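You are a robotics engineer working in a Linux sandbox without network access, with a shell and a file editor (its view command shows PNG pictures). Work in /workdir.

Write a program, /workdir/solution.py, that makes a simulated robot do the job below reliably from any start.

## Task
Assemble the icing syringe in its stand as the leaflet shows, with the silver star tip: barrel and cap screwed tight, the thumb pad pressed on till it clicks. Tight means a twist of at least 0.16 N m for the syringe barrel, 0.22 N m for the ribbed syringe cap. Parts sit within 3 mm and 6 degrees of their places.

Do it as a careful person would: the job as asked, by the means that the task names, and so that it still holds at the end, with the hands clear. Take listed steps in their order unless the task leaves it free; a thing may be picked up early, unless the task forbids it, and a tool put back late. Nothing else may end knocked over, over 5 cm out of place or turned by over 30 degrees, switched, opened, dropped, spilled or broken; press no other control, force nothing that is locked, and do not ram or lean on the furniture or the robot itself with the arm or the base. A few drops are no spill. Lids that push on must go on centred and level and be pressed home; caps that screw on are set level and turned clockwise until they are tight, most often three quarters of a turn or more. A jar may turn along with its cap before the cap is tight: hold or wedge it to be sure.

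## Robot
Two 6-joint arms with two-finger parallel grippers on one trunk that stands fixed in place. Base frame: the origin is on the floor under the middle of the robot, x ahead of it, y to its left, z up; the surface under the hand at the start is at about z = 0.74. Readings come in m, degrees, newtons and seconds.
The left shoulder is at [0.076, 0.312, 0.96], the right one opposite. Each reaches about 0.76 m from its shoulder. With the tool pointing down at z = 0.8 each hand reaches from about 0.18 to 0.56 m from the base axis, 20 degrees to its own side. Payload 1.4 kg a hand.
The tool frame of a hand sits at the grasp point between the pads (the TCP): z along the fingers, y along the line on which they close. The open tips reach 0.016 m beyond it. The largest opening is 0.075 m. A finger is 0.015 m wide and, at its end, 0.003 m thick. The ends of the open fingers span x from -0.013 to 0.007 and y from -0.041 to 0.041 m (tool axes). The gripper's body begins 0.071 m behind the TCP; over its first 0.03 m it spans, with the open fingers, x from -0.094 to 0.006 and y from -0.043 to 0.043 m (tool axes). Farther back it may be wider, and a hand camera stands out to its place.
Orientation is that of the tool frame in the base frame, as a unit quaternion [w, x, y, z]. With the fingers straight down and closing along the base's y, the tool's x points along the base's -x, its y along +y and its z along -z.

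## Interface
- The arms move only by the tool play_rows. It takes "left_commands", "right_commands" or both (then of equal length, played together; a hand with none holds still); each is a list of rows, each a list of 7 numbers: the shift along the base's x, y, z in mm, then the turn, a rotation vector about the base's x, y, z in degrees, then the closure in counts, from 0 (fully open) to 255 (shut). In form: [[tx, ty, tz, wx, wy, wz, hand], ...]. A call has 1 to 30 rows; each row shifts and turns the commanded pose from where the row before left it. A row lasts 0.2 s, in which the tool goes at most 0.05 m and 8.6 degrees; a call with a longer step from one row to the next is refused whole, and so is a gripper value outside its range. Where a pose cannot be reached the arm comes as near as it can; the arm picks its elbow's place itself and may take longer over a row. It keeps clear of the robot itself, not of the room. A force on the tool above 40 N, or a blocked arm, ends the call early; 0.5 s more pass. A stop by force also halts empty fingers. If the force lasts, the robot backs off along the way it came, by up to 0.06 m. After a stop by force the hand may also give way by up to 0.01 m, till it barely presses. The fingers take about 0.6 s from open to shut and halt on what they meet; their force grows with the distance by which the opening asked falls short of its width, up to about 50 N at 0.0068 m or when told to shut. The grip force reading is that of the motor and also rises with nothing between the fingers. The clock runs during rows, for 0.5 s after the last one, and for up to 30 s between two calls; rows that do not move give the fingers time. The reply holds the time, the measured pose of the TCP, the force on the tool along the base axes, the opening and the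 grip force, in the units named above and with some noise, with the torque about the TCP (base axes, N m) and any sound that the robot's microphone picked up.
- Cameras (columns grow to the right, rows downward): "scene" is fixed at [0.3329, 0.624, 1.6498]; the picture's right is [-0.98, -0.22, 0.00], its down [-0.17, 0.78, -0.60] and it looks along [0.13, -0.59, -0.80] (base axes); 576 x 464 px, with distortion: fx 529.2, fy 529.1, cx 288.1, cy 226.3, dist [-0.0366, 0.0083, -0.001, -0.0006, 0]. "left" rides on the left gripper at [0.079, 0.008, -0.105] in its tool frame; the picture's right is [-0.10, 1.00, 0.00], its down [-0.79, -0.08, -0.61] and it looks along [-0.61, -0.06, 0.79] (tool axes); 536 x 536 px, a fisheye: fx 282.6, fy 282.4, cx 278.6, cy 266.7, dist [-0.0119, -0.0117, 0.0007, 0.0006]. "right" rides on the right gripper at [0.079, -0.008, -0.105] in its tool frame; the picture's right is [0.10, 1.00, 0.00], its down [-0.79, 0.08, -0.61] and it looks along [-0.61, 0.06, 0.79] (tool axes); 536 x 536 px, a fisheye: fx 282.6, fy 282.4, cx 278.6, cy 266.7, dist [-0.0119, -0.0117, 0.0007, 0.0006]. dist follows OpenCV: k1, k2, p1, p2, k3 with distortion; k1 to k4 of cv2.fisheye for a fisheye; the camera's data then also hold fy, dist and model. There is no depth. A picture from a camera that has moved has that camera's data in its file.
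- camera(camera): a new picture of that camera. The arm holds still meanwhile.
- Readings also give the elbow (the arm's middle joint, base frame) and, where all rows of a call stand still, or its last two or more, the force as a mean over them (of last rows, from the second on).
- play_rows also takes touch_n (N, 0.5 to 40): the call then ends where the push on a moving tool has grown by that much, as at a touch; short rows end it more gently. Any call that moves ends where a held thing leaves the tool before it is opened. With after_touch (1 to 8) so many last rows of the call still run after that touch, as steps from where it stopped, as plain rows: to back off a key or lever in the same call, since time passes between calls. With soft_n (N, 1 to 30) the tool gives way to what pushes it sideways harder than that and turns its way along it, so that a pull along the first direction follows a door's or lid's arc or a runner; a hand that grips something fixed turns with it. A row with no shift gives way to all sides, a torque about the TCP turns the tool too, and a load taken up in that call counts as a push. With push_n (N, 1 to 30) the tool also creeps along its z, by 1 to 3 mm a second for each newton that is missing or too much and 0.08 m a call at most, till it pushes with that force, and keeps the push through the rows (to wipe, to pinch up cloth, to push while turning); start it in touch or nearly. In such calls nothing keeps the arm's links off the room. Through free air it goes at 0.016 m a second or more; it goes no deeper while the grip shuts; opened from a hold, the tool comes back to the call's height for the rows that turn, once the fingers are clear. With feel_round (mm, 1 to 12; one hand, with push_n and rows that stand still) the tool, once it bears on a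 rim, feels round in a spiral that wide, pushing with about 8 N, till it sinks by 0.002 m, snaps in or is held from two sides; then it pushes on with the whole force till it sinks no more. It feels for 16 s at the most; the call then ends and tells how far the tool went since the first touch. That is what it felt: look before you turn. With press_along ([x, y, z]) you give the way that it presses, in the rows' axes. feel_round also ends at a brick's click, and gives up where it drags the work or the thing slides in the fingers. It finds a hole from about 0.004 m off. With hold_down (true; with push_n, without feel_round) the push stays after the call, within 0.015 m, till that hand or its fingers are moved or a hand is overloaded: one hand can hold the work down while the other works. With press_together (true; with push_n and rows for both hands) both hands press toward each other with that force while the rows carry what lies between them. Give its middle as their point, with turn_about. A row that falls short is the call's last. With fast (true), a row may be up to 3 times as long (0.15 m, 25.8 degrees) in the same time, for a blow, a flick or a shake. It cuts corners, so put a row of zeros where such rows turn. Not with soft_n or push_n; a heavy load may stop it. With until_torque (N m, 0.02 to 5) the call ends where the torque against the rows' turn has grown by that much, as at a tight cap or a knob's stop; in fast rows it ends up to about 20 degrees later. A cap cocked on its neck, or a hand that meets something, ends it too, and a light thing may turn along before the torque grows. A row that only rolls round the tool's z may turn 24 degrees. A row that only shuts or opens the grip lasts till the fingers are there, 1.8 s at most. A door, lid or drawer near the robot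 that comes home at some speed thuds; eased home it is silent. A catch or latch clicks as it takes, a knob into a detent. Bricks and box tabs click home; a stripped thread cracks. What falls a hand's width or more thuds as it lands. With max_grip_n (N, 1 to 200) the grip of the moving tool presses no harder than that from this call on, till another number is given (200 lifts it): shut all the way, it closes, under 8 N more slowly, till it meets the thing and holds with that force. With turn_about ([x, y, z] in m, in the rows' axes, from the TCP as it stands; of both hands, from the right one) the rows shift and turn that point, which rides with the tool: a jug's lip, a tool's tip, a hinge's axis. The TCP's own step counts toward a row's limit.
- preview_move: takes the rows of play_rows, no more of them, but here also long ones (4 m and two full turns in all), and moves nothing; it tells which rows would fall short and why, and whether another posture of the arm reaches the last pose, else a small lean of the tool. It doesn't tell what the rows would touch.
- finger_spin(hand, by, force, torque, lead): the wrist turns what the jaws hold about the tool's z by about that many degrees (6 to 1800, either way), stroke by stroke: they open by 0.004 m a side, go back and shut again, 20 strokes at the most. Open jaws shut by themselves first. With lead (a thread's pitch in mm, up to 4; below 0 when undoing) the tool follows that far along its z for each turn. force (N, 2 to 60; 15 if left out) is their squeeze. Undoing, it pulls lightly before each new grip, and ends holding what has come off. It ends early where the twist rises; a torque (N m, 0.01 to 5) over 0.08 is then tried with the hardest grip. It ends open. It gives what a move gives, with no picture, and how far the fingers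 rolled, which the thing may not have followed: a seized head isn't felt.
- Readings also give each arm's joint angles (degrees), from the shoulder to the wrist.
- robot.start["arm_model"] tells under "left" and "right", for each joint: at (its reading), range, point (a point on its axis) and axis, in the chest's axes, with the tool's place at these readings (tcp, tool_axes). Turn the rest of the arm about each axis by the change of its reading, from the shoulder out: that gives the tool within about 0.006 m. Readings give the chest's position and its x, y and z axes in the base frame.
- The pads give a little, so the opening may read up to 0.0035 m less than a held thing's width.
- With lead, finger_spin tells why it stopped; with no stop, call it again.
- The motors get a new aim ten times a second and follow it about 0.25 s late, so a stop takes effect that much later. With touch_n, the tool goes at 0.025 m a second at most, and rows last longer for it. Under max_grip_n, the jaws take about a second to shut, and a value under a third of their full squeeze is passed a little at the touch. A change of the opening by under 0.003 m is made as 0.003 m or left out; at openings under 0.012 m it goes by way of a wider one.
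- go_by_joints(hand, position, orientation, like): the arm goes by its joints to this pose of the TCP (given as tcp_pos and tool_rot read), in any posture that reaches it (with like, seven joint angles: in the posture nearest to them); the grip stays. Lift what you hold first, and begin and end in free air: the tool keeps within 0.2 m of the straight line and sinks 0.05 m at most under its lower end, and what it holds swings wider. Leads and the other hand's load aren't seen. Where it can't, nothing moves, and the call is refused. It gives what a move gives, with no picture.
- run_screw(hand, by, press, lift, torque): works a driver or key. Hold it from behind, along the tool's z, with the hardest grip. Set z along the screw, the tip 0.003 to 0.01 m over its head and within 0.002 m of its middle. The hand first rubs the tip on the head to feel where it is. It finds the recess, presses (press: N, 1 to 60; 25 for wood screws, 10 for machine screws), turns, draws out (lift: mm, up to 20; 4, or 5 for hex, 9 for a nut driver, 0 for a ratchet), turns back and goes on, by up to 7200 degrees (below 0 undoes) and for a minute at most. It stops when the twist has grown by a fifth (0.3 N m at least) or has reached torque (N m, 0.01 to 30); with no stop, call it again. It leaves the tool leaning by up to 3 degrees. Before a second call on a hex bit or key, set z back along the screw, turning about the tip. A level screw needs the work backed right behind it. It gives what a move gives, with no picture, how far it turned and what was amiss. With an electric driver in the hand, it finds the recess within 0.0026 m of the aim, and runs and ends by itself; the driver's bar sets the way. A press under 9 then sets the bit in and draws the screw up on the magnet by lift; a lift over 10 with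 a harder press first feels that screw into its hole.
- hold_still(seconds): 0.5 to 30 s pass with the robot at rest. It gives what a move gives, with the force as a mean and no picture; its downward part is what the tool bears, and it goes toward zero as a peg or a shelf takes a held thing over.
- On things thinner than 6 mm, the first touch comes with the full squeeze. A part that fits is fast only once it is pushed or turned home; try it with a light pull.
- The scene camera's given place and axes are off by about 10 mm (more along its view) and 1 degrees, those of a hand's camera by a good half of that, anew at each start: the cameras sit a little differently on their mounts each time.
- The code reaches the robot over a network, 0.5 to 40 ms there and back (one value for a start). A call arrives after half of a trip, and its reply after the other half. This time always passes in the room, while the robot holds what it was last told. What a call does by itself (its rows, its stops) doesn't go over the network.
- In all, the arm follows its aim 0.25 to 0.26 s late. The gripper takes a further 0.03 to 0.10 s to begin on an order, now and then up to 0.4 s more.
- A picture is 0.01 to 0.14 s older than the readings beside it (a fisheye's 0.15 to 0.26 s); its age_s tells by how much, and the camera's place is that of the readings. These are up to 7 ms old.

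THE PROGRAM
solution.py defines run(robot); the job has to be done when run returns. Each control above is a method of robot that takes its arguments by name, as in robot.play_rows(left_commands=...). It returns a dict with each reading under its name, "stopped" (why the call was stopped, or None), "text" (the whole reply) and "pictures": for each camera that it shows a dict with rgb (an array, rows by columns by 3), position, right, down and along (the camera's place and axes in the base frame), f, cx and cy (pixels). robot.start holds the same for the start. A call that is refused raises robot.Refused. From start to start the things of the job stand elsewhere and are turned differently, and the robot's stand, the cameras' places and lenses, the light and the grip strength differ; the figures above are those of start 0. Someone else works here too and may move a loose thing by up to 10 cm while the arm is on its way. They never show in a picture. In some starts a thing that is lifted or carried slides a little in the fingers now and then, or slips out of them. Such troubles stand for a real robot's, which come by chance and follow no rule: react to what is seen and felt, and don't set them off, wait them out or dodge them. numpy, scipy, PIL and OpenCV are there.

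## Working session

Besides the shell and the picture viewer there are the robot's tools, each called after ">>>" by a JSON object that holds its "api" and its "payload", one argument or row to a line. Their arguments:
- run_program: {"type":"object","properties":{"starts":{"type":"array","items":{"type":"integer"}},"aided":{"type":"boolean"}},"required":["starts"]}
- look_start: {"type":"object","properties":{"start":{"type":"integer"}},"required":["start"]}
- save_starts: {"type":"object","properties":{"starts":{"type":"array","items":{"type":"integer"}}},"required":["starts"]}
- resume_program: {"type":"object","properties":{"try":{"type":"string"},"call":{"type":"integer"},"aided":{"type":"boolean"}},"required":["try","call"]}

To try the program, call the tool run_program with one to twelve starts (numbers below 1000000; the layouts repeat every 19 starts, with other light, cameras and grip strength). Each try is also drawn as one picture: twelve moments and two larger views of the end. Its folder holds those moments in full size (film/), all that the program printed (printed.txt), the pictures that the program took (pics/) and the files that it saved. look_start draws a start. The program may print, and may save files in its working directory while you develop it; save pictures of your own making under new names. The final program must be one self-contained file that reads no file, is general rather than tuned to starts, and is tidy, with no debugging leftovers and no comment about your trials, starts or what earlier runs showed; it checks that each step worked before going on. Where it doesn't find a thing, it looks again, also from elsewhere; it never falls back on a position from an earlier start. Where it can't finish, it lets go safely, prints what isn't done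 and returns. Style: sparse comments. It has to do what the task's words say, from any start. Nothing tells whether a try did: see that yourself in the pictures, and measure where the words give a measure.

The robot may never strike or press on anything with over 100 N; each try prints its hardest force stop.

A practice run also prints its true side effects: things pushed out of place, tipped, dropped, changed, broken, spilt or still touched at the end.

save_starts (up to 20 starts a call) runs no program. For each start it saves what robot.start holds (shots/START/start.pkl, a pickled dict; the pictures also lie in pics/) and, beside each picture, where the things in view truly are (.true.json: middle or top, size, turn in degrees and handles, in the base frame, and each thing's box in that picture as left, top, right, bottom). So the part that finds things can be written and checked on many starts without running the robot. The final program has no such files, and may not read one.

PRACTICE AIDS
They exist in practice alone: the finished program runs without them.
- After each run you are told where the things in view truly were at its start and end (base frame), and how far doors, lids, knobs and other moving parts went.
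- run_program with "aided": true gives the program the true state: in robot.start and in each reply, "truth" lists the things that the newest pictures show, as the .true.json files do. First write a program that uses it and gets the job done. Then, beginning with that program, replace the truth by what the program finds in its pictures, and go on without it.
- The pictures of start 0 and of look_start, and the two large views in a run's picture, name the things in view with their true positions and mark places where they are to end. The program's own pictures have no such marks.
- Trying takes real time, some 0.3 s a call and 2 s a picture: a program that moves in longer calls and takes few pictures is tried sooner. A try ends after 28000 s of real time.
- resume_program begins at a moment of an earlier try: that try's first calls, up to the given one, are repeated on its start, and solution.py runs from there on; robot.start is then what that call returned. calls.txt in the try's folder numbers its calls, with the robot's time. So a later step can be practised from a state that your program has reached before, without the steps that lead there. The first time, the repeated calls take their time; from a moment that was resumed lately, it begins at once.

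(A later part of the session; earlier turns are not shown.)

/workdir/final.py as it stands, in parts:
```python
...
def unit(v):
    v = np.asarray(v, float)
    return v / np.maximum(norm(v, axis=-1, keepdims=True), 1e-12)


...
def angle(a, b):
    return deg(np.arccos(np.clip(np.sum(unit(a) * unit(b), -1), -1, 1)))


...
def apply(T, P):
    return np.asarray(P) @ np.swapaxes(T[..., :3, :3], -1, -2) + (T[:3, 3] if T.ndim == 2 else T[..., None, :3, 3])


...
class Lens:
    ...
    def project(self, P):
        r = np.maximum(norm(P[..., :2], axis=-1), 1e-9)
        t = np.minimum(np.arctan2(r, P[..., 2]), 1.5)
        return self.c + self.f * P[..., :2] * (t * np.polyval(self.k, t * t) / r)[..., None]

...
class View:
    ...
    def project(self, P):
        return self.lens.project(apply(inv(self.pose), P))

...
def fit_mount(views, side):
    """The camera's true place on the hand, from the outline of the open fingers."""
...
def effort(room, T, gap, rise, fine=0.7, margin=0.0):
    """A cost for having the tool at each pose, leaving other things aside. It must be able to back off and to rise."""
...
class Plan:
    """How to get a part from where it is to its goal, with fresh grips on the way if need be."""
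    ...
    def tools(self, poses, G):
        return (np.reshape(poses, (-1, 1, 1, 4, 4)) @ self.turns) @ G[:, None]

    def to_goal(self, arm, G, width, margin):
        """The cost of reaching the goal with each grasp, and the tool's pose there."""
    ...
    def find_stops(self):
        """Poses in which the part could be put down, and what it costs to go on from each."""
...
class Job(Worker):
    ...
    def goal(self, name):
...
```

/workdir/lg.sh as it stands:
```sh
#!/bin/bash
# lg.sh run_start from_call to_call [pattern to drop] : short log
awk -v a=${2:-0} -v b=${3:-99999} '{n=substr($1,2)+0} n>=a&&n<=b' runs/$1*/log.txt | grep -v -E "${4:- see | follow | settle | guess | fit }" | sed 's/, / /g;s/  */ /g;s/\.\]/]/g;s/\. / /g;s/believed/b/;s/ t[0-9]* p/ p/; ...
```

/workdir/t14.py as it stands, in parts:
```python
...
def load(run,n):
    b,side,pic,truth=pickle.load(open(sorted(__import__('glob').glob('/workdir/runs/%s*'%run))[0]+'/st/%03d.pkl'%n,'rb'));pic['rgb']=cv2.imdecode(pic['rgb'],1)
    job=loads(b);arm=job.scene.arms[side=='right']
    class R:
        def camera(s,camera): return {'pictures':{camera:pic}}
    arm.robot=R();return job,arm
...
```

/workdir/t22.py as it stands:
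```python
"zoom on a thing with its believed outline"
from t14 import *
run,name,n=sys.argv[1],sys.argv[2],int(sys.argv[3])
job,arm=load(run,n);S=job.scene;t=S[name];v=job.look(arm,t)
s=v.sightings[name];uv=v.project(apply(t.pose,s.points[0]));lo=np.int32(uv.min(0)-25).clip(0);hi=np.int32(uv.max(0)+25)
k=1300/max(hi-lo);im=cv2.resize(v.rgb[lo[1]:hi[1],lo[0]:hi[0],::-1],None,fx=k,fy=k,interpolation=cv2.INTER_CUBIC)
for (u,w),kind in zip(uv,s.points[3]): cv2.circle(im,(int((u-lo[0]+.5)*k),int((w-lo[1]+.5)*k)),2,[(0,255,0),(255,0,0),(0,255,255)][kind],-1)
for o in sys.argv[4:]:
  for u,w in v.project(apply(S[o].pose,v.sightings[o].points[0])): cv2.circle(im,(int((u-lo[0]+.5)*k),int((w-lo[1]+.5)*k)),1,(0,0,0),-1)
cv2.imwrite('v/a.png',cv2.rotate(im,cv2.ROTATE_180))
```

View /workdir/v/a.png

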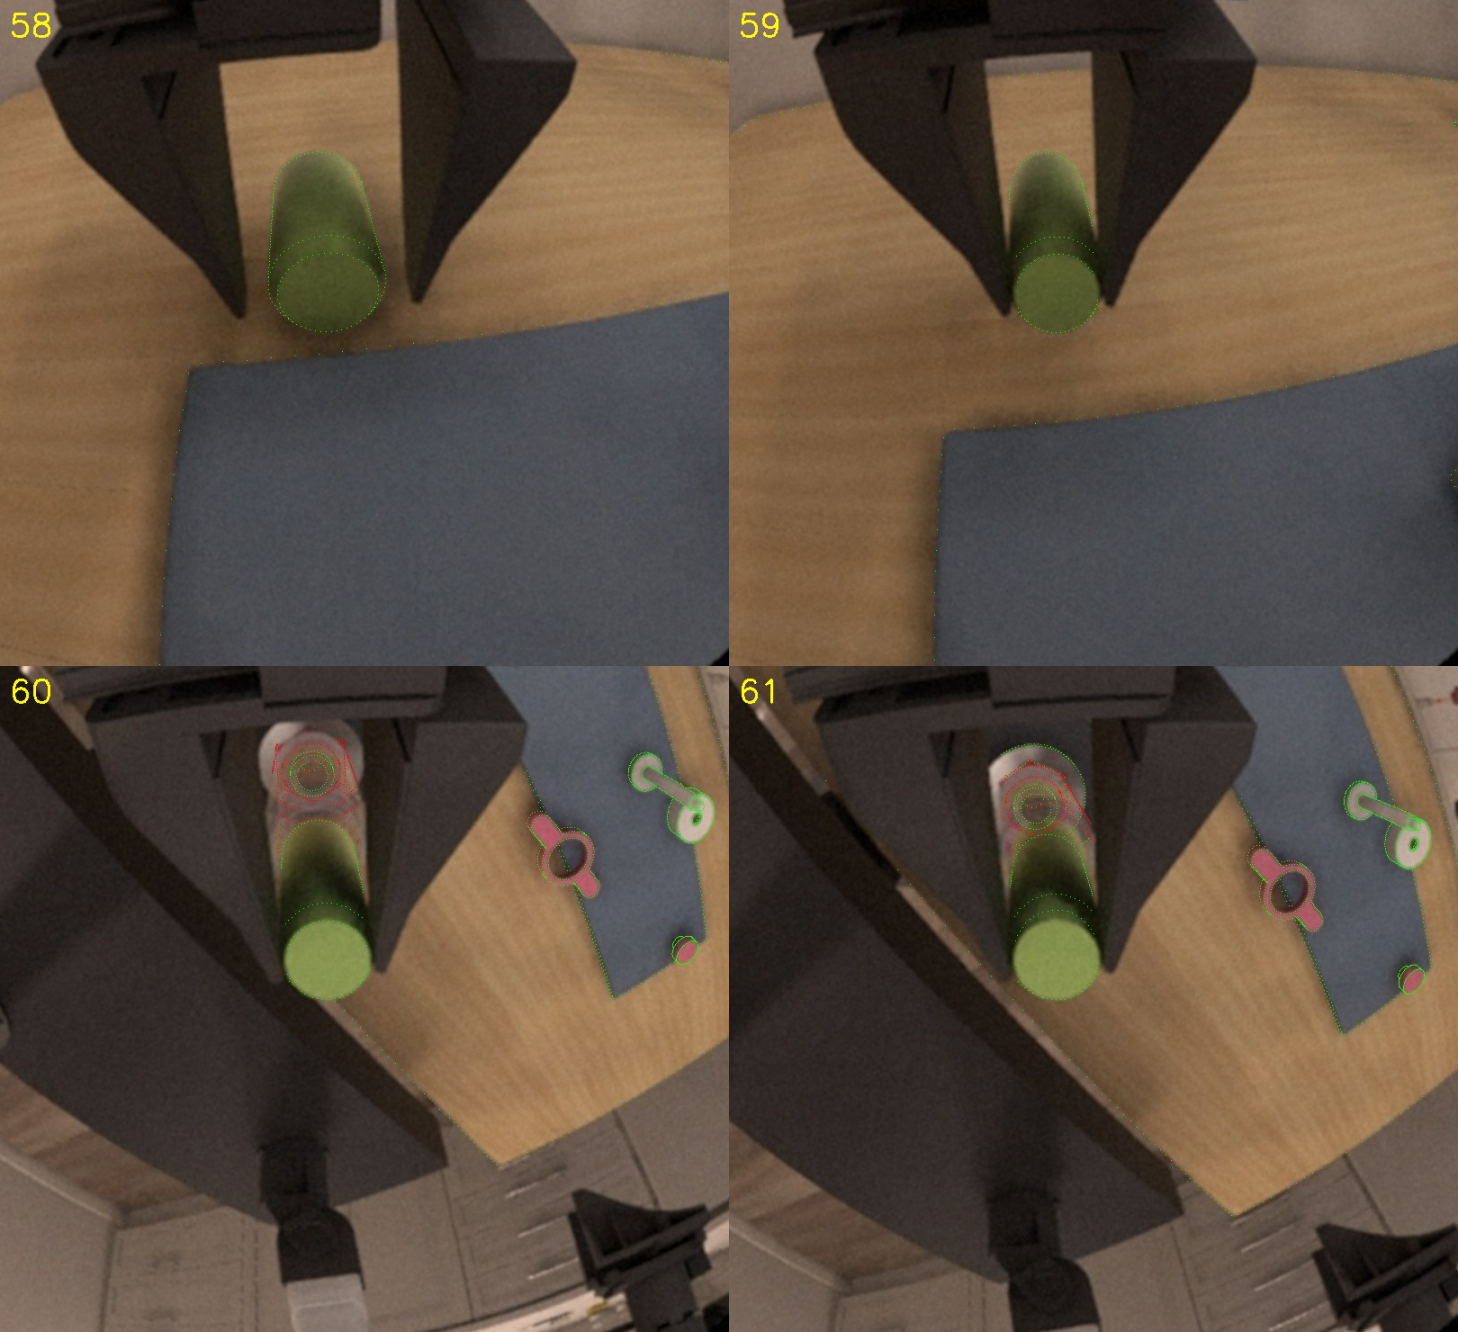

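```bash
cd /workdir && cat t17.py t14.py; python t17.py 047_start17 roll 59 60 61 62; grep -h "pick roll" runs/04[2-7]*/log.txt | cut -c1-100 | awk '{print $5,$6,$7,$8,$9,$10,$11,$12,$13}' | sort | uniq -c; N=40 W=170 ./lg.sh 047_start17 282 297 "fit|guess|see"
```

```text
"t17.py run name n...: belief after the picture against the truth, relative to the stand"
from t14 import *
import glob
run,name=sys.argv[1:3]
for n in map(int,sys.argv[3:]):
    job,arm=load(run,n);truth=pickle.load(open(glob.glob('/workdir/runs/%s*'%run)[0]+'/st/%03d.pkl'%n,'rb'))[3]
    Dev.last={'truth':truth};S=job.scene;t=S[name]
    try: v=job.look(arm,t)
    except Stuck as e: print(e)
    J=t.jacobian()-job.stand.jacobian();A=np.linalg.inv(twists(np.eye(3),apply(t.pose,t.middle)));sd=np.sqrt(np.diag(A@J@S.belief.P@J.T@A.T))
    print(n,tru(S,name),'tilt %.1f'%angle(t.pose[:3,2],Z),'sd',fmt(sd))
"slip recovery offline: t14.py run n:name ..."
import sys,os
os.environ['OMP_NUM_THREADS']=os.environ['OPENBLAS_NUM_THREADS']='1'
sys.path[:0]=['/workdir/src']
from devlog import *
from job import *
import devlog
rng=np.random.default_rng(1)
def load(run,n):
    b,side,pic,truth=pickle.load(open(sorted(__import__('glob').glob('/workdir/runs/%s*'%run))[0]+'/st/%03d.pkl'%n,'rb'));pic['rgb']=cv2.imdecode(pic['rgb'],1)
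    job=loads(b);arm=job.scene.arms[side=='right']
    class R:
        def camera(s,camera): return {'pictures':{camera:pic}}
    arm.robot=R();return job,arm
if __name__=='__main__':
  for a in sys.argv[2:]:
    n,name=a.split(':');n=int(n)
    job,arm=load(sys.argv[1],n);t=job.scene[name];v=job.look(arm,t);ref=inv(arm.pose)@t.pose;out='%s %.2f '%(a,v.sightings[name].score);t0=time.time()
    for k in range(10):
        job,arm=load(sys.argv[1],n);t=job.scene[name];sc=(.3,.6,1)[k%3]
        if t.parent is arm: d=pose(spin(Y,rad(rng.uniform(-20,20)*sc)),rng.uniform(-1,1,3)*[.008,0,.014]*sc);t.base=d@t.base
        else: t.base=nudged(t.base,rng.uniform(-1,1,6)*[.014,.014,0,0,0,.3]*sc)
        try: v=job.look(arm,t)
        except Stuck: out+=' LOST';continue
        T=inv(arm.pose)@t.pose;e=norm(apply(T,[[0,0,0],[0,0,t.height]])-apply(ref,[[0,0,0],[0,0,t.height]]),axis=1).max()
        out+=' %.1f'%(e*1000)+('(%.2f)'%v.sightings[name].score if e>.002 else '')
    print(out,'%.0fs'%(time.time()-t0),flush=True)
59  roll true [312. 342.  44.] yaw 0 tilt 90, believed [313.7, 343.2, 44.9] tilt 90.3 sd [2.2 2.0 1.4 | 1.6 0.5 0.5]
60  roll true [  1.   2. 229.] yaw 29 tilt 179, believed [0.2, 1.2, 229.4] tilt 0.5 sd [0.6 0.7 0.7 | 0.5 0.5 1.2]
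61  roll true [  0.   1. 226.] yaw 29 tilt 171, believed [-1.6, -0.2, 228.0] tilt 2.1 sd [2.0 2.1 0.9 | 0.9 0.8 4.3]
62  roll true [  4.  11. 208.] yaw 35 tilt 135, believed [-0.9, 17.9, 214.6] tilt 31.5 sd [2.3 2.0 1.2 | 1.2 1.2 4.2]
      1 roll left 1.528 beta 24 [-0.0041 0. 0.0651] 
      1 roll left 1.53 beta 24 [-0.0041 0. 0.0651] 
      1 roll left 1.534 beta 24 [-0.0039 -0.0011 0.0651] 
      1 roll left 1.538 beta 24 [-0.0041 0. 0.0651] 
      1 roll left 1.546 beta 24 [-0.0041 0. 0.0651] 
      1 roll left 1.551 beta 24 [-0.0039 -0.0011 0.0651] 
      1 roll left 1.553 beta 24 [-0.0039 0.0011 0.0651] 
      1 roll left 1.554 beta 24 [-0.0039 0.0011 0.0651] 
      1 roll left 1.562 beta 24 [-0.0035 -0.002 0.0651] 
      1 roll left 1.565 beta 24 [-0.0041 0. 0.0651] 
      1 roll left 1.583 beta 24 [-0.0041 0. 0.0651] 
      1 roll left 1.59 beta 24 [-0.0041 0. 0.0651] 
      1 roll left 1.597 beta 24 [-0.0035 0.002 0.0651] 
      1 roll left 1.614 beta 24 [-0.0039 -0.0011 0.0651] 
      1 roll left 1.686 beta 36 [-0.0059 0. 0.0641] 
      1 roll left 1.687 beta 36 [-0.0059 0. 0.0641] 
      1 roll left 1.688 beta 36 [-0.0059 0. 0.0641] 
      1 roll left 1.698 beta 36 [-0.0057 -0.0015 0.0641] 
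      1 roll left 1.698 beta 36 [-0.0059 0. 0.0641] 
      1 roll left 1.7 beta 36 [-0.0059 0. 0.0641] 
      1 roll left 1.741 beta 36 [-0.0059 0. 0.0641] 
      1 roll left 2.23 beta 132 [-0.0074 0. -0.0007] 
      1 roll left 2.236 beta 132 [-0.0074 0. -0.0007] 
      1 roll left 2.25 beta 120 [-0.0087 0. 0.001 ]
      1 roll left 2.303 beta 48 [-0.0074 0. 0.0627] 
      1 roll left 2.897 beta 120 [-0.0087 0. 0.0112] 
      1 roll left 3.107 beta 108 [-0.0095 0. 0.0029] 
c283 p59 follow l 23 miss [-0.04 0.51 -0.19 0.39 0.24 0.01] way [-1 1 1 -1 -1 1] F [0.9 -0.7 0.1] bend 92
c284 p60 watch roll 0.7065 133.5
c284 p60 watch stand 0.364 57.1
c285 p60 follow l 6 miss [-0.13 -0.05 0.52 -0.19 0.13 0.14] way [-1 -1 1 -1 1 1] F [-1.4 -0.7 -1.1] bend 93
c285 p60 settle [2.1 -0.6 2.2 | -0.3 -0.3 0.1]
c287 p60 settle [-2.0 0.5 -1.0 | 0.1 0.4 -0.1]
c289 p60 settle [-0.3 1.0 -1.0 | -0.0 0.2 0.1]
c290 p61 watch roll 0.5836 137.3
c290 p61 watch stand 0.5915 87.37
c291 p61 follow l 2 miss [-0.02 0.14 0.31 0.25 -0.16 -0.31] way [1 1 1 -1 0 1] F [-0.6 -0.2 -0.5] bend 93
c291 p61 settle [2.1 -0.8 1.7 | -0.1 -0.4 0.2]
c293 p61 settle [-1.0 0.0 -0.9 | 0.3 0.2 0.1]
c295 p61 settle [-0.5 0.1 1.0 | -0.5 0.1 0.1]
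c295 p61 above [0.7 -0.3 3.0 | 0.1 -0.7 -0.1] roll true [ 2 0 218] tilt 170 b [0.5 -0.7 220.0]
c296 p61 landed [-0.1 -0.2 -2.5 | 0.4 0.4 -0.1] roll true [ 3 3 214] tilt 162 b [0.2 -0.8 214.5]
c297 p61 follow l 2 miss [0.1 0.03 0.12 -0.28 -0.86 0.19] way [1 0 1 -1 -1 0] F [2.3 -0.5 0.5] bend 94
c297 p61 lowered 0.1785 [-0.1 -0.9 2.0 | -0.7 0.5 0.1] 0.5 roll true [ 3 4 211] tilt 156 b [0.3 -0.8 211.5]
```

```bash
cd /workdir && python t22.py 047_start17 roll 60 && cp v/a.png v/b.png && python t22.py 047_start17 roll 61 && python -c "
import cv2,numpy as np
a,b=[cv2.imread('v/%s.png'%n) for n in 'ba'];h=800
cv2.imwrite('v/a.png',np.hstack([cv2.resize(x,(x.shape[1]*h//x.shape[0],h),interpolation=cv2.INTER_AREA) for x in (a,b)]))"
```

```text
(no output)
```

View /workdir/v/a.png

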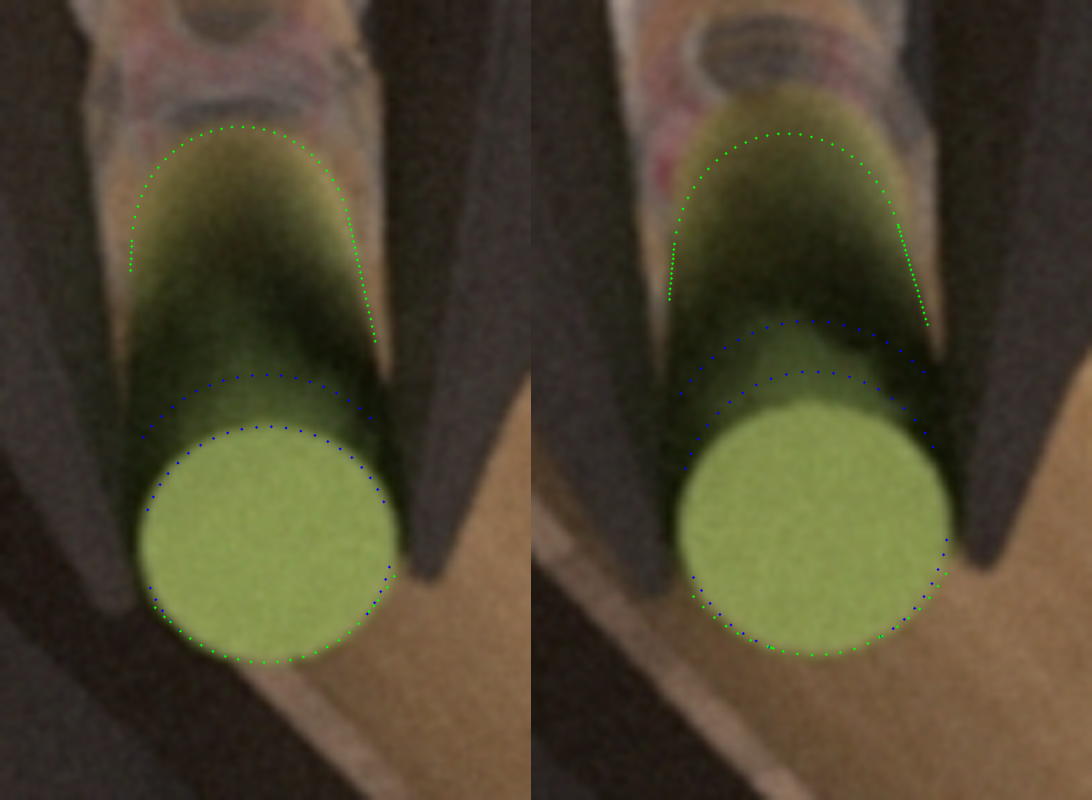

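```bash
cd /workdir && grep -E "^c290 " runs/047_start17/log.txt | grep guess | cut -c1-130; cat > t26.py <<'EOF'
from t14 import *
job,arm=load('047_start17',71);S=job.scene;t=S['roll'];arm=t.parent
G=inv(t.pose)@arm.pose;print('beta',angle(G[:3,2],-Z),G[:3,3],G[:3,0],G[:3,1],arm.gap)
p=Plan(S,t,job.goal('roll'));p.find_stops();print(p.direct,np.round(p.onward,1))
T=p.tools(p.stops,G[None]);room=p.rooms[arm];e=effort(room,T,np.array([arm.gap+.001])+PLAY,.03);print(np.round(e.min((1,2)),1))
print(p.to_goal(arm,G[None],np.array([arm.gap]),0)[0])
EOF
python t26.py
```

```text
c290 t492 p61        guess roll 0.5836 0.5756 140.3 [0.1 0.1 -0.1 | 0.2 -0.1 -0.0]
c290 t492 p61        guess roll 0.5836 0.5756 140.3 [0.1 0.1 -0.1 | 0.2 -0.1 -0.0]
c290 t492 p61        guess roll 0.5836 0.6103 139.4 [0.2 -0.2 -0.3 | 0.0 -0.2 -0.0]
c290 t492 p61        guess roll 0.5836 0.6062 131.3 [-0.7 -0.8 -0.7 | -0.4 0.4 0.1]
c290 t492 p61        guess roll 0.5836 0.575 144.5 [0.7 0.5 1.0 | -0.3 -0.1 -0.1]
c290 t492 p61        guess roll 0.5836 0.5089 129.2 [0.3 1.1 -0.3 | 1.3 -0.5 0.2]
c290 t492 p61        guess stand 0.4436 0.4303 91.69 [-0.0 -0.1 0.0 | -0.2 0.1 -0.1]
c290 t492 p61        guess stand 0.4436 0.4303 91.69 [-0.0 -0.1 0.0 | -0.2 0.1 -0.1]
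c290 t492 p61        guess stand 0.4436 0.4226 93.22 [0.1 -0.2 0.0 | -0.2 0.1 0.6]
c290 t492 p61        guess stand 0.4436 0.4274 96.61 [0.0 -0.2 0.0 | -0.2 0.1 0.4]
c290 t492 p61        guess stand 0.4436 0.4013 88.84 [0.0 -0.2 0.0 | -0.2 0.1 0.8]
c290 t492 p61        guess stand 0.4436 0.4412 95.45 [0.1 -0.3 0.0 | -0.1 0.1 -0.4]
beta 93.15316469588068 [0.00016677 0.00010659 0.04999859] [0.05499053 0.00129677 0.99848603] [-2.77680733e-02  9.99614366e-01  2.31059896e-04] 0.0258
1.3281141009612654 [2.6 4.1 4.  4.  4.1 4.2 4.2 4.1 4.  4.  4.1 4.2 4.2 2.5 4.  4.  4.  4.
 4.  4.  4.  4.  4.  4.  4.  4.  2.6 4.1 4.1 4.  4.  4.  4.1 4.1 4.1 4.
 4.  4.  4.1 2.6 5.1 4.1 4.4 4.2 4.6 4.2 5.1 4.1 4.4 4.2 4.6 4.2]
[99. 99. 99. 99. 99. 99. 99. 99. 99. 99. 99. 99. 99. 99. 99. 99. 99. 99.
 99. 99. 99. 99. 99. 99. 99. 99. 99. 99. 99. 99. 99. 99. 99. 99. 99. 99.
 99. 99. 99. 99. 99. 99. 99. 99. 99. 99. 99. 99. 99. 99. 99. 99.]
[99.]
```

```bash
cd /workdir && grep -n "checkpoint pad" runs/047_start18/log.txt; a=$(grep "checkpoint pad" runs/047_start18/log.txt | sed 's/c\([0-9]*\).*/\1/'); N=70 W=175 ./lg.sh 047_start18 $a 9999 " see |follow|settle|fit|guess|watch"
```

```text
1091:c475 t792 p92  === checkpoint pad
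c475 p92 CHECK cap 0.7918 142.8 0 [-0.2 -0.4 -0.4 | -0.6 0.6 -0.0] cap true [ 0 0 186] tilt 0 b [-0.6 -0.2 185.6]
c475 p92 DONE cap cap true [ 0 0 186] tilt 0 b [-0.5 0.1 186.0]
c475 p92 === checkpoint pad
c475 p92 pick pad right 1.775 beta 36 [-0.0057 0.0015 0.027 ]
c485 p95 gap 0.0308 0.032 22.4
c487 p96 in hand [0.8 -0.2 -0.3 | 0.6 1.4 -0.5] gap 0.0308 up 0.03271
c487 p96 place True 0.889
c499 p99 on cap [0.4 -0.4 -0.0 | -0.2 -0.4 0.1] [0.9 0 2.8] plunger true [ -1 -1 199] tilt 0 b [-1.0 -0.2 199.7]
c500 p99 stem 0.0109 [0.1 -0.0 0.1 | -0.4 -0.5 0.3] plunger true [ 0 -1 199] tilt 0 b [-1.0 -0.2 199.7]
c517 p101 above [-1.4 -1.1 2.8 | 0.1 -0.2 -0.3] pad true [ -4 2 251] tilt 1 b [-2.0 -0.4 253.8]
c518 p101 landed [-1.3 -1.1 1.6 | -0.0 -0.0 -0.3] pad true [ -4 2 251] tilt 1 b [-1.9 -0.4 252.6]
c519 p101 lowered 0.2376 [-0.1 -1.1 5.0 | 0.4 -0.0 -0.1] 6.6 pad true [ -3 3 251] tilt 1 b [-0.7 -0.5 252.6]
c521 p102 wriggled [1.2 1.9 5.6 | 0.3 -0.5 -0.6] pad true [ -1 5 251] tilt 2 b [0.7 2.3 253.2]
c521 p102 RETRY pad [1.2 1.9 8.2 | 0.3 -0.5 -0.6]
c538 p104 above [0.0 -1.3 4.0 | 0.5 -0.7 0.0] pad true [ -3 2 253] tilt 2 b [-0.7 -0.5 254.9]
c539 p104 landed [0.3 -1.1 1.5 | 0.1 -0.4 0.0] pad true [ -2 2 251] tilt 1 b [-0.4 -0.2 252.5]
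c540 p104 lowered 0.2375 [-1.1 0.2 5.1 | 0.2 -0.2 -0.0] 5.9 pad true [ -2 2 251] tilt 1 b [-1.8 1.1 252.6]
c542 p105 wriggled [2.2 1.8 5.6 | 0.4 -0.1 -0.9] pad true [ 0 5 251] tilt 1 b [1.6 2.3 253.1]
c542 p105 RETRY pad [2.2 1.8 8.2 | 0.4 -0.1 -0.9]
c551 p107 above [0.4 1.6 3.9 | 0.5 -0.5 0.2] pad true [ -1 4 253] tilt 1 b [-0.3 2.4 254.8]
c552 p107 landed [1.3 1.2 1.7 | 0.2 -0.2 0.1] pad true [ -1 4 251] tilt 1 b [0.5 2.0 252.7]
c553 p107 lowered 0.2377 [0.6 1.7 5.6 | 0.7 -0.7 0.2] 3.5 pad true [ -1 4 251] tilt 2 b [-0.3 2.4 253.3]
c555 p108 wriggled [1.6 1.2 5.4 | 0.2 -0.5 -0.9] pad true [ -1 4 251] tilt 1 b [0.9 1.8 253.0]
c555 p108 RETRY pad [1.6 1.2 8.1 | 0.2 -0.5 -0.9]
c572 p110 above [0.2 -0.2 6.1 | 0.5 -0.5 -0.4] pad true [ -3 3 255] tilt 1 b [-0.7 0.7 257.0]
c573 p110 landed [0.5 0.4 1.4 | -0.1 0.3 -0.3] pad true [ -2 4 251] tilt 0 b [-0.2 1.3 252.3]
c574 p110 lowered 0.2374 [-0.6 1.7 5.7 | 0.8 -0.8 0.3] 4.4 pad true [ -2 4 251] tilt 1 b [-1.5 2.4 253.0]
c576 p111 wriggled [2.3 1.4 5.6 | -0.1 -0.4 -0.8] pad true [ 0 5 251] tilt 1 b [1.7 2.0 252.9]
c576 p111 RETRY pad [2.3 1.4 8.0 | -0.1 -0.4 -0.8]
c581 p113 above [0.8 -1.3 3.8 | 0.3 -0.6 -0.0] pad true [ -1 2 253] tilt 1 b [-0.0 -0.5 254.7]
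c582 p113 landed [0.8 -1.0 1.6 | 0.0 -0.2 -0.0] pad true [ -1 2 251] tilt 1 b [0.1 -0.2 252.5]
c583 p113 lowered 0.2376 [-0.3 0.5 5.1 | 0.5 -0.5 -0.2] 5.4 pad true [ -1 2 251] tilt 1 b [-1.1 1.3 252.6]
c585 p114 wriggled [2.2 1.8 5.4 | 0.5 -0.4 -0.9] pad true [ 0 5 251] tilt 2 b [1.5 2.3 252.9]
c585 p114 RETRY pad [2.2 1.8 8.0 | 0.5 -0.4 -0.9]
c598 p116 above [-1.4 0.9 3.6 | 0.6 -0.9 0.5] pad true [ -4 4 252] tilt 2 b [-2.4 1.8 254.6]
c599 p116 landed [-1.2 1.0 1.6 | 0.3 -0.6 0.5] pad true [ -4 4 251] tilt 1 b [-2.2 1.9 252.5]
c600 p116 lowered 0.2376 [-0.6 0.7 4.7 | 0.5 -0.1 -0.2] 3.7 pad true [ -4 4 251] tilt 1 b [-1.4 1.5 252.3]
c602 p117 wriggled [2.3 1.7 5.4 | 0.7 -0.2 -0.8] pad true [ 0 5 251] tilt 1 b [1.7 2.3 253.0]
c602 p117 RETRY pad [2.3 1.7 8.1 | 0.7 -0.2 -0.8]
c611 p119 above [-1.7 -1.7 3.5 | 0.5 -0.4 0.0] pad true [ -4 1 252] tilt 1 b [-2.6 -0.9 254.4]
c612 p119 landed [-1.6 -1.6 1.6 | 0.2 -0.1 0.0] pad true [ -4 2 251] tilt 1 b [-2.3 -0.7 252.5]
c613 p119 lowered 0.2376 [-2.5 -0.6 4.9 | 0.2 -0.1 0.3] 6.2 pad true [ -4 2 251] tilt 1 b [-3.3 0.2 252.4]
c615 p120 wriggled [2.8 1.4 5.3 | 0.3 -0.5 -0.7] pad true [ 0 5 251] tilt 1 b [2.1 1.9 252.8]
c615 p120 RETRY pad [2.8 1.4 7.9 | 0.3 -0.5 -0.7]
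c620 p122 above [1.0 -1.8 3.5 | 0.4 -0.3 -0.2] pad true [ -2 1 253] tilt 1 b [0.1 -0.9 254.4]
c621 p122 landed [1.0 -2.2 0.8 | 0.0 0.2 -0.2] pad true [ -1 1 250] tilt 1 b [0.2 -1.3 251.7]
c622 p122 lowered 0.2367 [-0.1 -1.3 5.3 | 0.0 0.1 -0.2] 6 pad true [ -1 1 250] tilt 0 b [-0.9 -0.4 252.0]
c624 p123 wriggled [0.7 -3.8 -0.4 | -1.1 0.4 -1.2] pad true [ -1 0 244] tilt 1 b [0.1 -3.0 246.3]
c625 p123 lowered 0.235 [-0.8 -2.5 1.4 | -0.7 -0.2 -0.1] 2.5 pad true [ -2 0 244] tilt 1 b [-1.5 -1.8 246.3]
c631 p125 CHECK pad 0.7454 121.4 0 [-0.4 -0.2 0.2 | 1.0 0.2 0.0] pad true [ -1 0 244] tilt 0 b [-1.1 0.3 244.6]
c636 p126 press 0 [-0.7 -0.1 3.1 | 0.3 -0.4 0.1] [1.6 1.9 6.6] pad true [ -2 0 244] tilt 0 b [-1.7 0.1 244.4] plunger true [ -1 -1 199] yaw -31 tilt 0 believed [-1.0 0.1 199.8
c637 p126 press 5 [0.4 -1.3 2.3 | 0.2 -0.3 -0.2] [-0.1 0.6 10.1] pad true [ -2 0 244] tilt 1 b [-1.7 0.1 244.4] plunger true [ -1 -1 198] yaw -31 tilt 0 believed [-1.0 0.1 199
c638 p126 press 10 [-1.3 -0.2 1.8 | 0.1 -0.2 0.2] [0.6 -0.5 12.9] pad true [ -2 -1 244] tilt 1 b [-1.7 0.1 244.4] plunger true [ -1 -1 198] yaw -31 tilt 0 believed [-1.0 0.1 1
c639 p126 TEXT play_rows None heard: snap
c639 p126 press 15 [0.3 -1.5 0.3 | 0.0 -0.1 -0.2] [0.3 2.2 19.0] pad true [ -2 -1 243] tilt 0 b [-1.7 0.1 244.4] plunger true [ -1 -1 198] yaw -31 tilt 0 believed [-1.0 0.1 19
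c643 p126 DONE pad pad true [ -1 -1 243] tilt 0 b [-1.7 0.1 244.4]
c647 p126 ALL IN PLACE
```

```bash
cd /workdir && cat t24.py; python t17.py 047_start18 pad 93 94 95 96 100 101 104 ; python t22.py 047_start18 pad 104 plunger cap
```

```text
"bias of the in-hand estimate just above the mate: t24.py name runs..."
from t14 import *
import re,glob,multiprocessing as mp
name=sys.argv[1];jobs=[]
for r in sys.argv[2:]:
  for f in glob.glob('runs/%s*/log.txt'%r):
    for l in open(f):
        m=re.search(r' p(\d+) +above.* %s true'%name,l)
        if m and os.path.exists(os.path.dirname(f)+'/st/%03d.pkl'%int(m[1])): jobs.append((f.split('/')[1],int(m[1])))
def one(a):
    run,n=a
    b,side,pic,truth=pickle.load(open('runs/%s/st/%03d.pkl'%a,'rb'));pic['rgb']=cv2.imdecode(pic['rgb'],1)
    job=loads(b);arm=job.scene.arms[side=='right']
    class R:
        def camera(s,camera): return {'pictures':{camera:pic}}
    arm.robot=R();S=job.scene;t=S[name];t.loosen(spread(2,1))
    truth={NAMES.get(t['name'],t['name']):t for t in truth}
    try: v=job.look(arm,t)
    except Stuck: return None
    d=(np.array(truth[name]['centre'])-truth['stand']['centre']-(t.centre-S['stand'].centre))*1000
    h=unit((t.centre-v.pose[:3,3])*[1,1,0])
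    return np.r_[d@h,d@np.cross(Z,h),d[2],v.sightings[name].score]
with mp.Pool(8) as p: R=np.array([r for r in p.map(one,jobs[:24]) if r is not None and abs(r[:3]).max()<5])
print(name,len(R),'away,side,up,score',R.mean(0).round(2),R.std(0).round(2))
93  pad true [ 322. -435.   20.] yaw -82 tilt 0, believed [322.8, -435.9, 21.7] tilt 0.1 sd [2.9 2.2 1.3 | 0.7 0.6 4.0]
94  pad true [ 322. -435.   20.] yaw -82 tilt 0, believed [325.7, -435.8, 20.0] tilt 0.6 sd [3.0 2.2 1.4 | 0.7 0.6 5.0]
95  pad true [ 322. -435.   20.] yaw -82 tilt 0, believed [325.7, -435.7, 20.1] tilt 0.5 sd [3.0 2.2 1.4 | 0.5 0.5 5.0]
96  pad true [ 322. -436.   52.] yaw -82 tilt 1, believed [325.6, -435.7, 52.8] tilt 0.9 sd [3.1 2.2 1.6 | 0.7 0.9 1.7]
100  pad true [  2.  -1. 267.] yaw 38 tilt 2, believed [3.7, -3.0, 269.4] tilt 1.0 sd [0.4 0.9 0.5 | 0.6 0.6 1.5]
101  pad true [ -3.   1. 259.] yaw 38 tilt 3, believed [-1.9, -1.5, 260.8] tilt 1.8 sd [0.4 0.7 0.4 | 0.5 0.5 1.6]
104  pad true [ -4.   2. 260.] yaw 39 tilt 3, believed [-2.2, -0.2, 262.6] tilt 1.9 sd [0.4 0.7 0.3 | 0.5 0.5 2.7]
```

View /workdir/v/a.png

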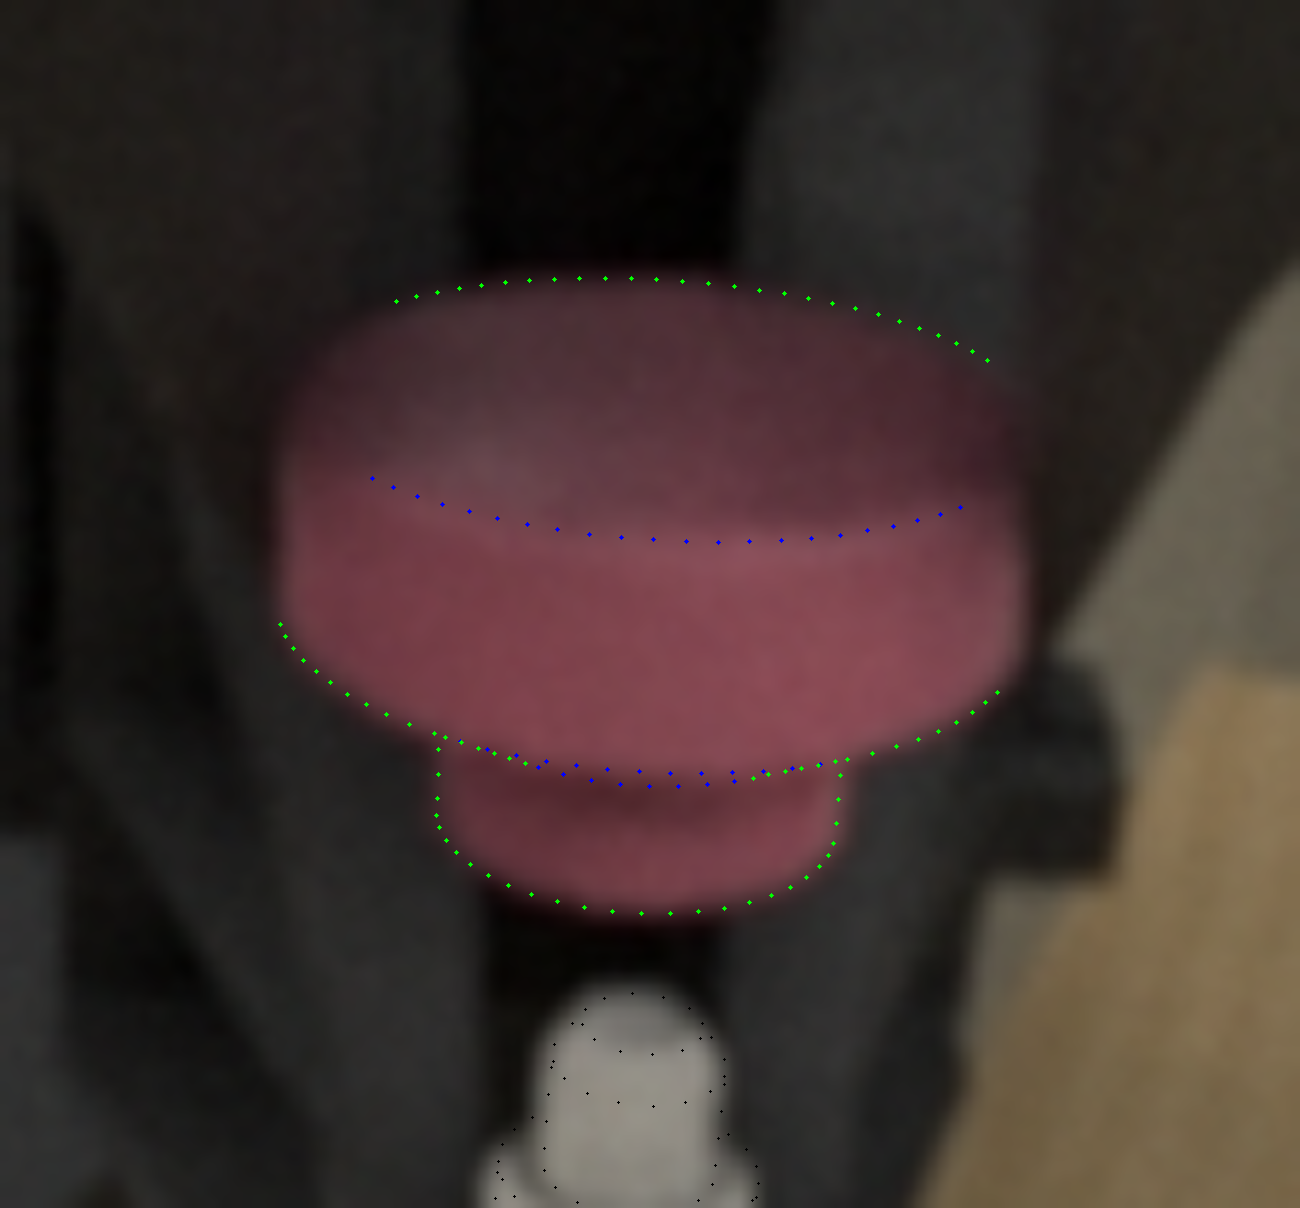

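```bash
cd /workdir && cat > t27.py <<'EOF'
"is the blur applied in linear light? edge profiles of fingers against the table"
from t14 import *
import glob
from scipy.optimize import least_squares
from scipy.special import erf
for s in (0,3,6,8,11,13,17,18):
    st=pickle.load(open('shots/%d/start.pkl'%s,'rb'));out=''
    for side in('left','right'):
        v=View(st['pictures'][side]);M=fit_mount([v],side);g=np.float32(v.rgb).mean(2)
        prof=[]
        for sg in(1,-1):
            a,b=np.array([7.0,5.0,-2])/1000,np.array([7.2,18,-40])/1000
            a,b=FINGER[5],FINGER[6]
            t=np.linspace(.15,.85,60)[:,None];P=(a+t*(b-a)+[0,OPEN/2,0])*[1,sg,1]
            uv=v.lens.project(apply(inv(M),P));n=unit(np.gradient(uv,axis=0))[:,::-1]*[1,-1]
            yy,xx=np.indices(g.shape);pix=np.c_[xx.ravel(),yy.ravel()];d,i=cKDTree(uv).query(pix,distance_upper_bound=7);ok=(d<7)&(i>0)&(i<59)
            x=np.sum((pix[ok]-uv[i[ok]])*n[i[ok]],1);y=g.ravel()[ok];w=i[ok]/30-1
            def f(p,gam=None):
                gam=p[6] if gam is None else gam
                e=.5+.5*erf((x-p[0]-p[1]*w)/p[2]/1.414);return (abs(p[3]+p[7]*w)**gam*e+abs(p[4]+p[5]*w)**gam*(1-e))**(1/gam)-y
            r=least_squares(f,[0,0,1,y[x>4].mean(),y[x<-4].mean(),0,1.5,0],loss='soft_l1',f_scale=3)
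            out+=' g%.1f s%.2f (%d/%d)'%(r.x[6],r.x[2],r.x[3],r.x[4])
    print(s,out)
EOF
python t27.py
```

```text
0  g8.0 s0.42 (126/43) g5.0 s0.51 (38/95) g1.8 s0.56 (114/33) g4.3 s0.50 (40/111)
3  g3.4 s0.57 (130/47) g1.6 s0.66 (44/126) g4.6 s0.71 (98/39) g6.0 s0.71 (46/131)
6  g3.8 s0.75 (107/48) g0.6 s0.79 (41/100) g2.7 s0.44 (149/50) g18.9 s0.23 (56/192)
8  g6.7 s0.62 (109/42) g2.5 s0.73 (32/101) g6.9 s0.57 (93/39) g1.4 s0.61 (42/118)
11  g4.3 s0.54 (87/36) g0.9 s0.48 (33/88) g4.8 s0.48 (96/36) g5.7 s0.42 (41/113)
13  g1.3 s0.57 (111/38) g0.8 s0.60 (41/97) g3.5 s0.81 (133/37) g4.4 s0.82 (46/120)
17  g5.1 s0.68 (115/35) g4.1 s0.70 (30/111) g22.5 s0.35 (75/32) g3.7 s0.49 (33/100)
18  g3.7 s0.51 (97/37) g17.2 s0.30 (29/104) g0.2 s0.93 (92/38) g2.2 s0.93 (38/96)
```

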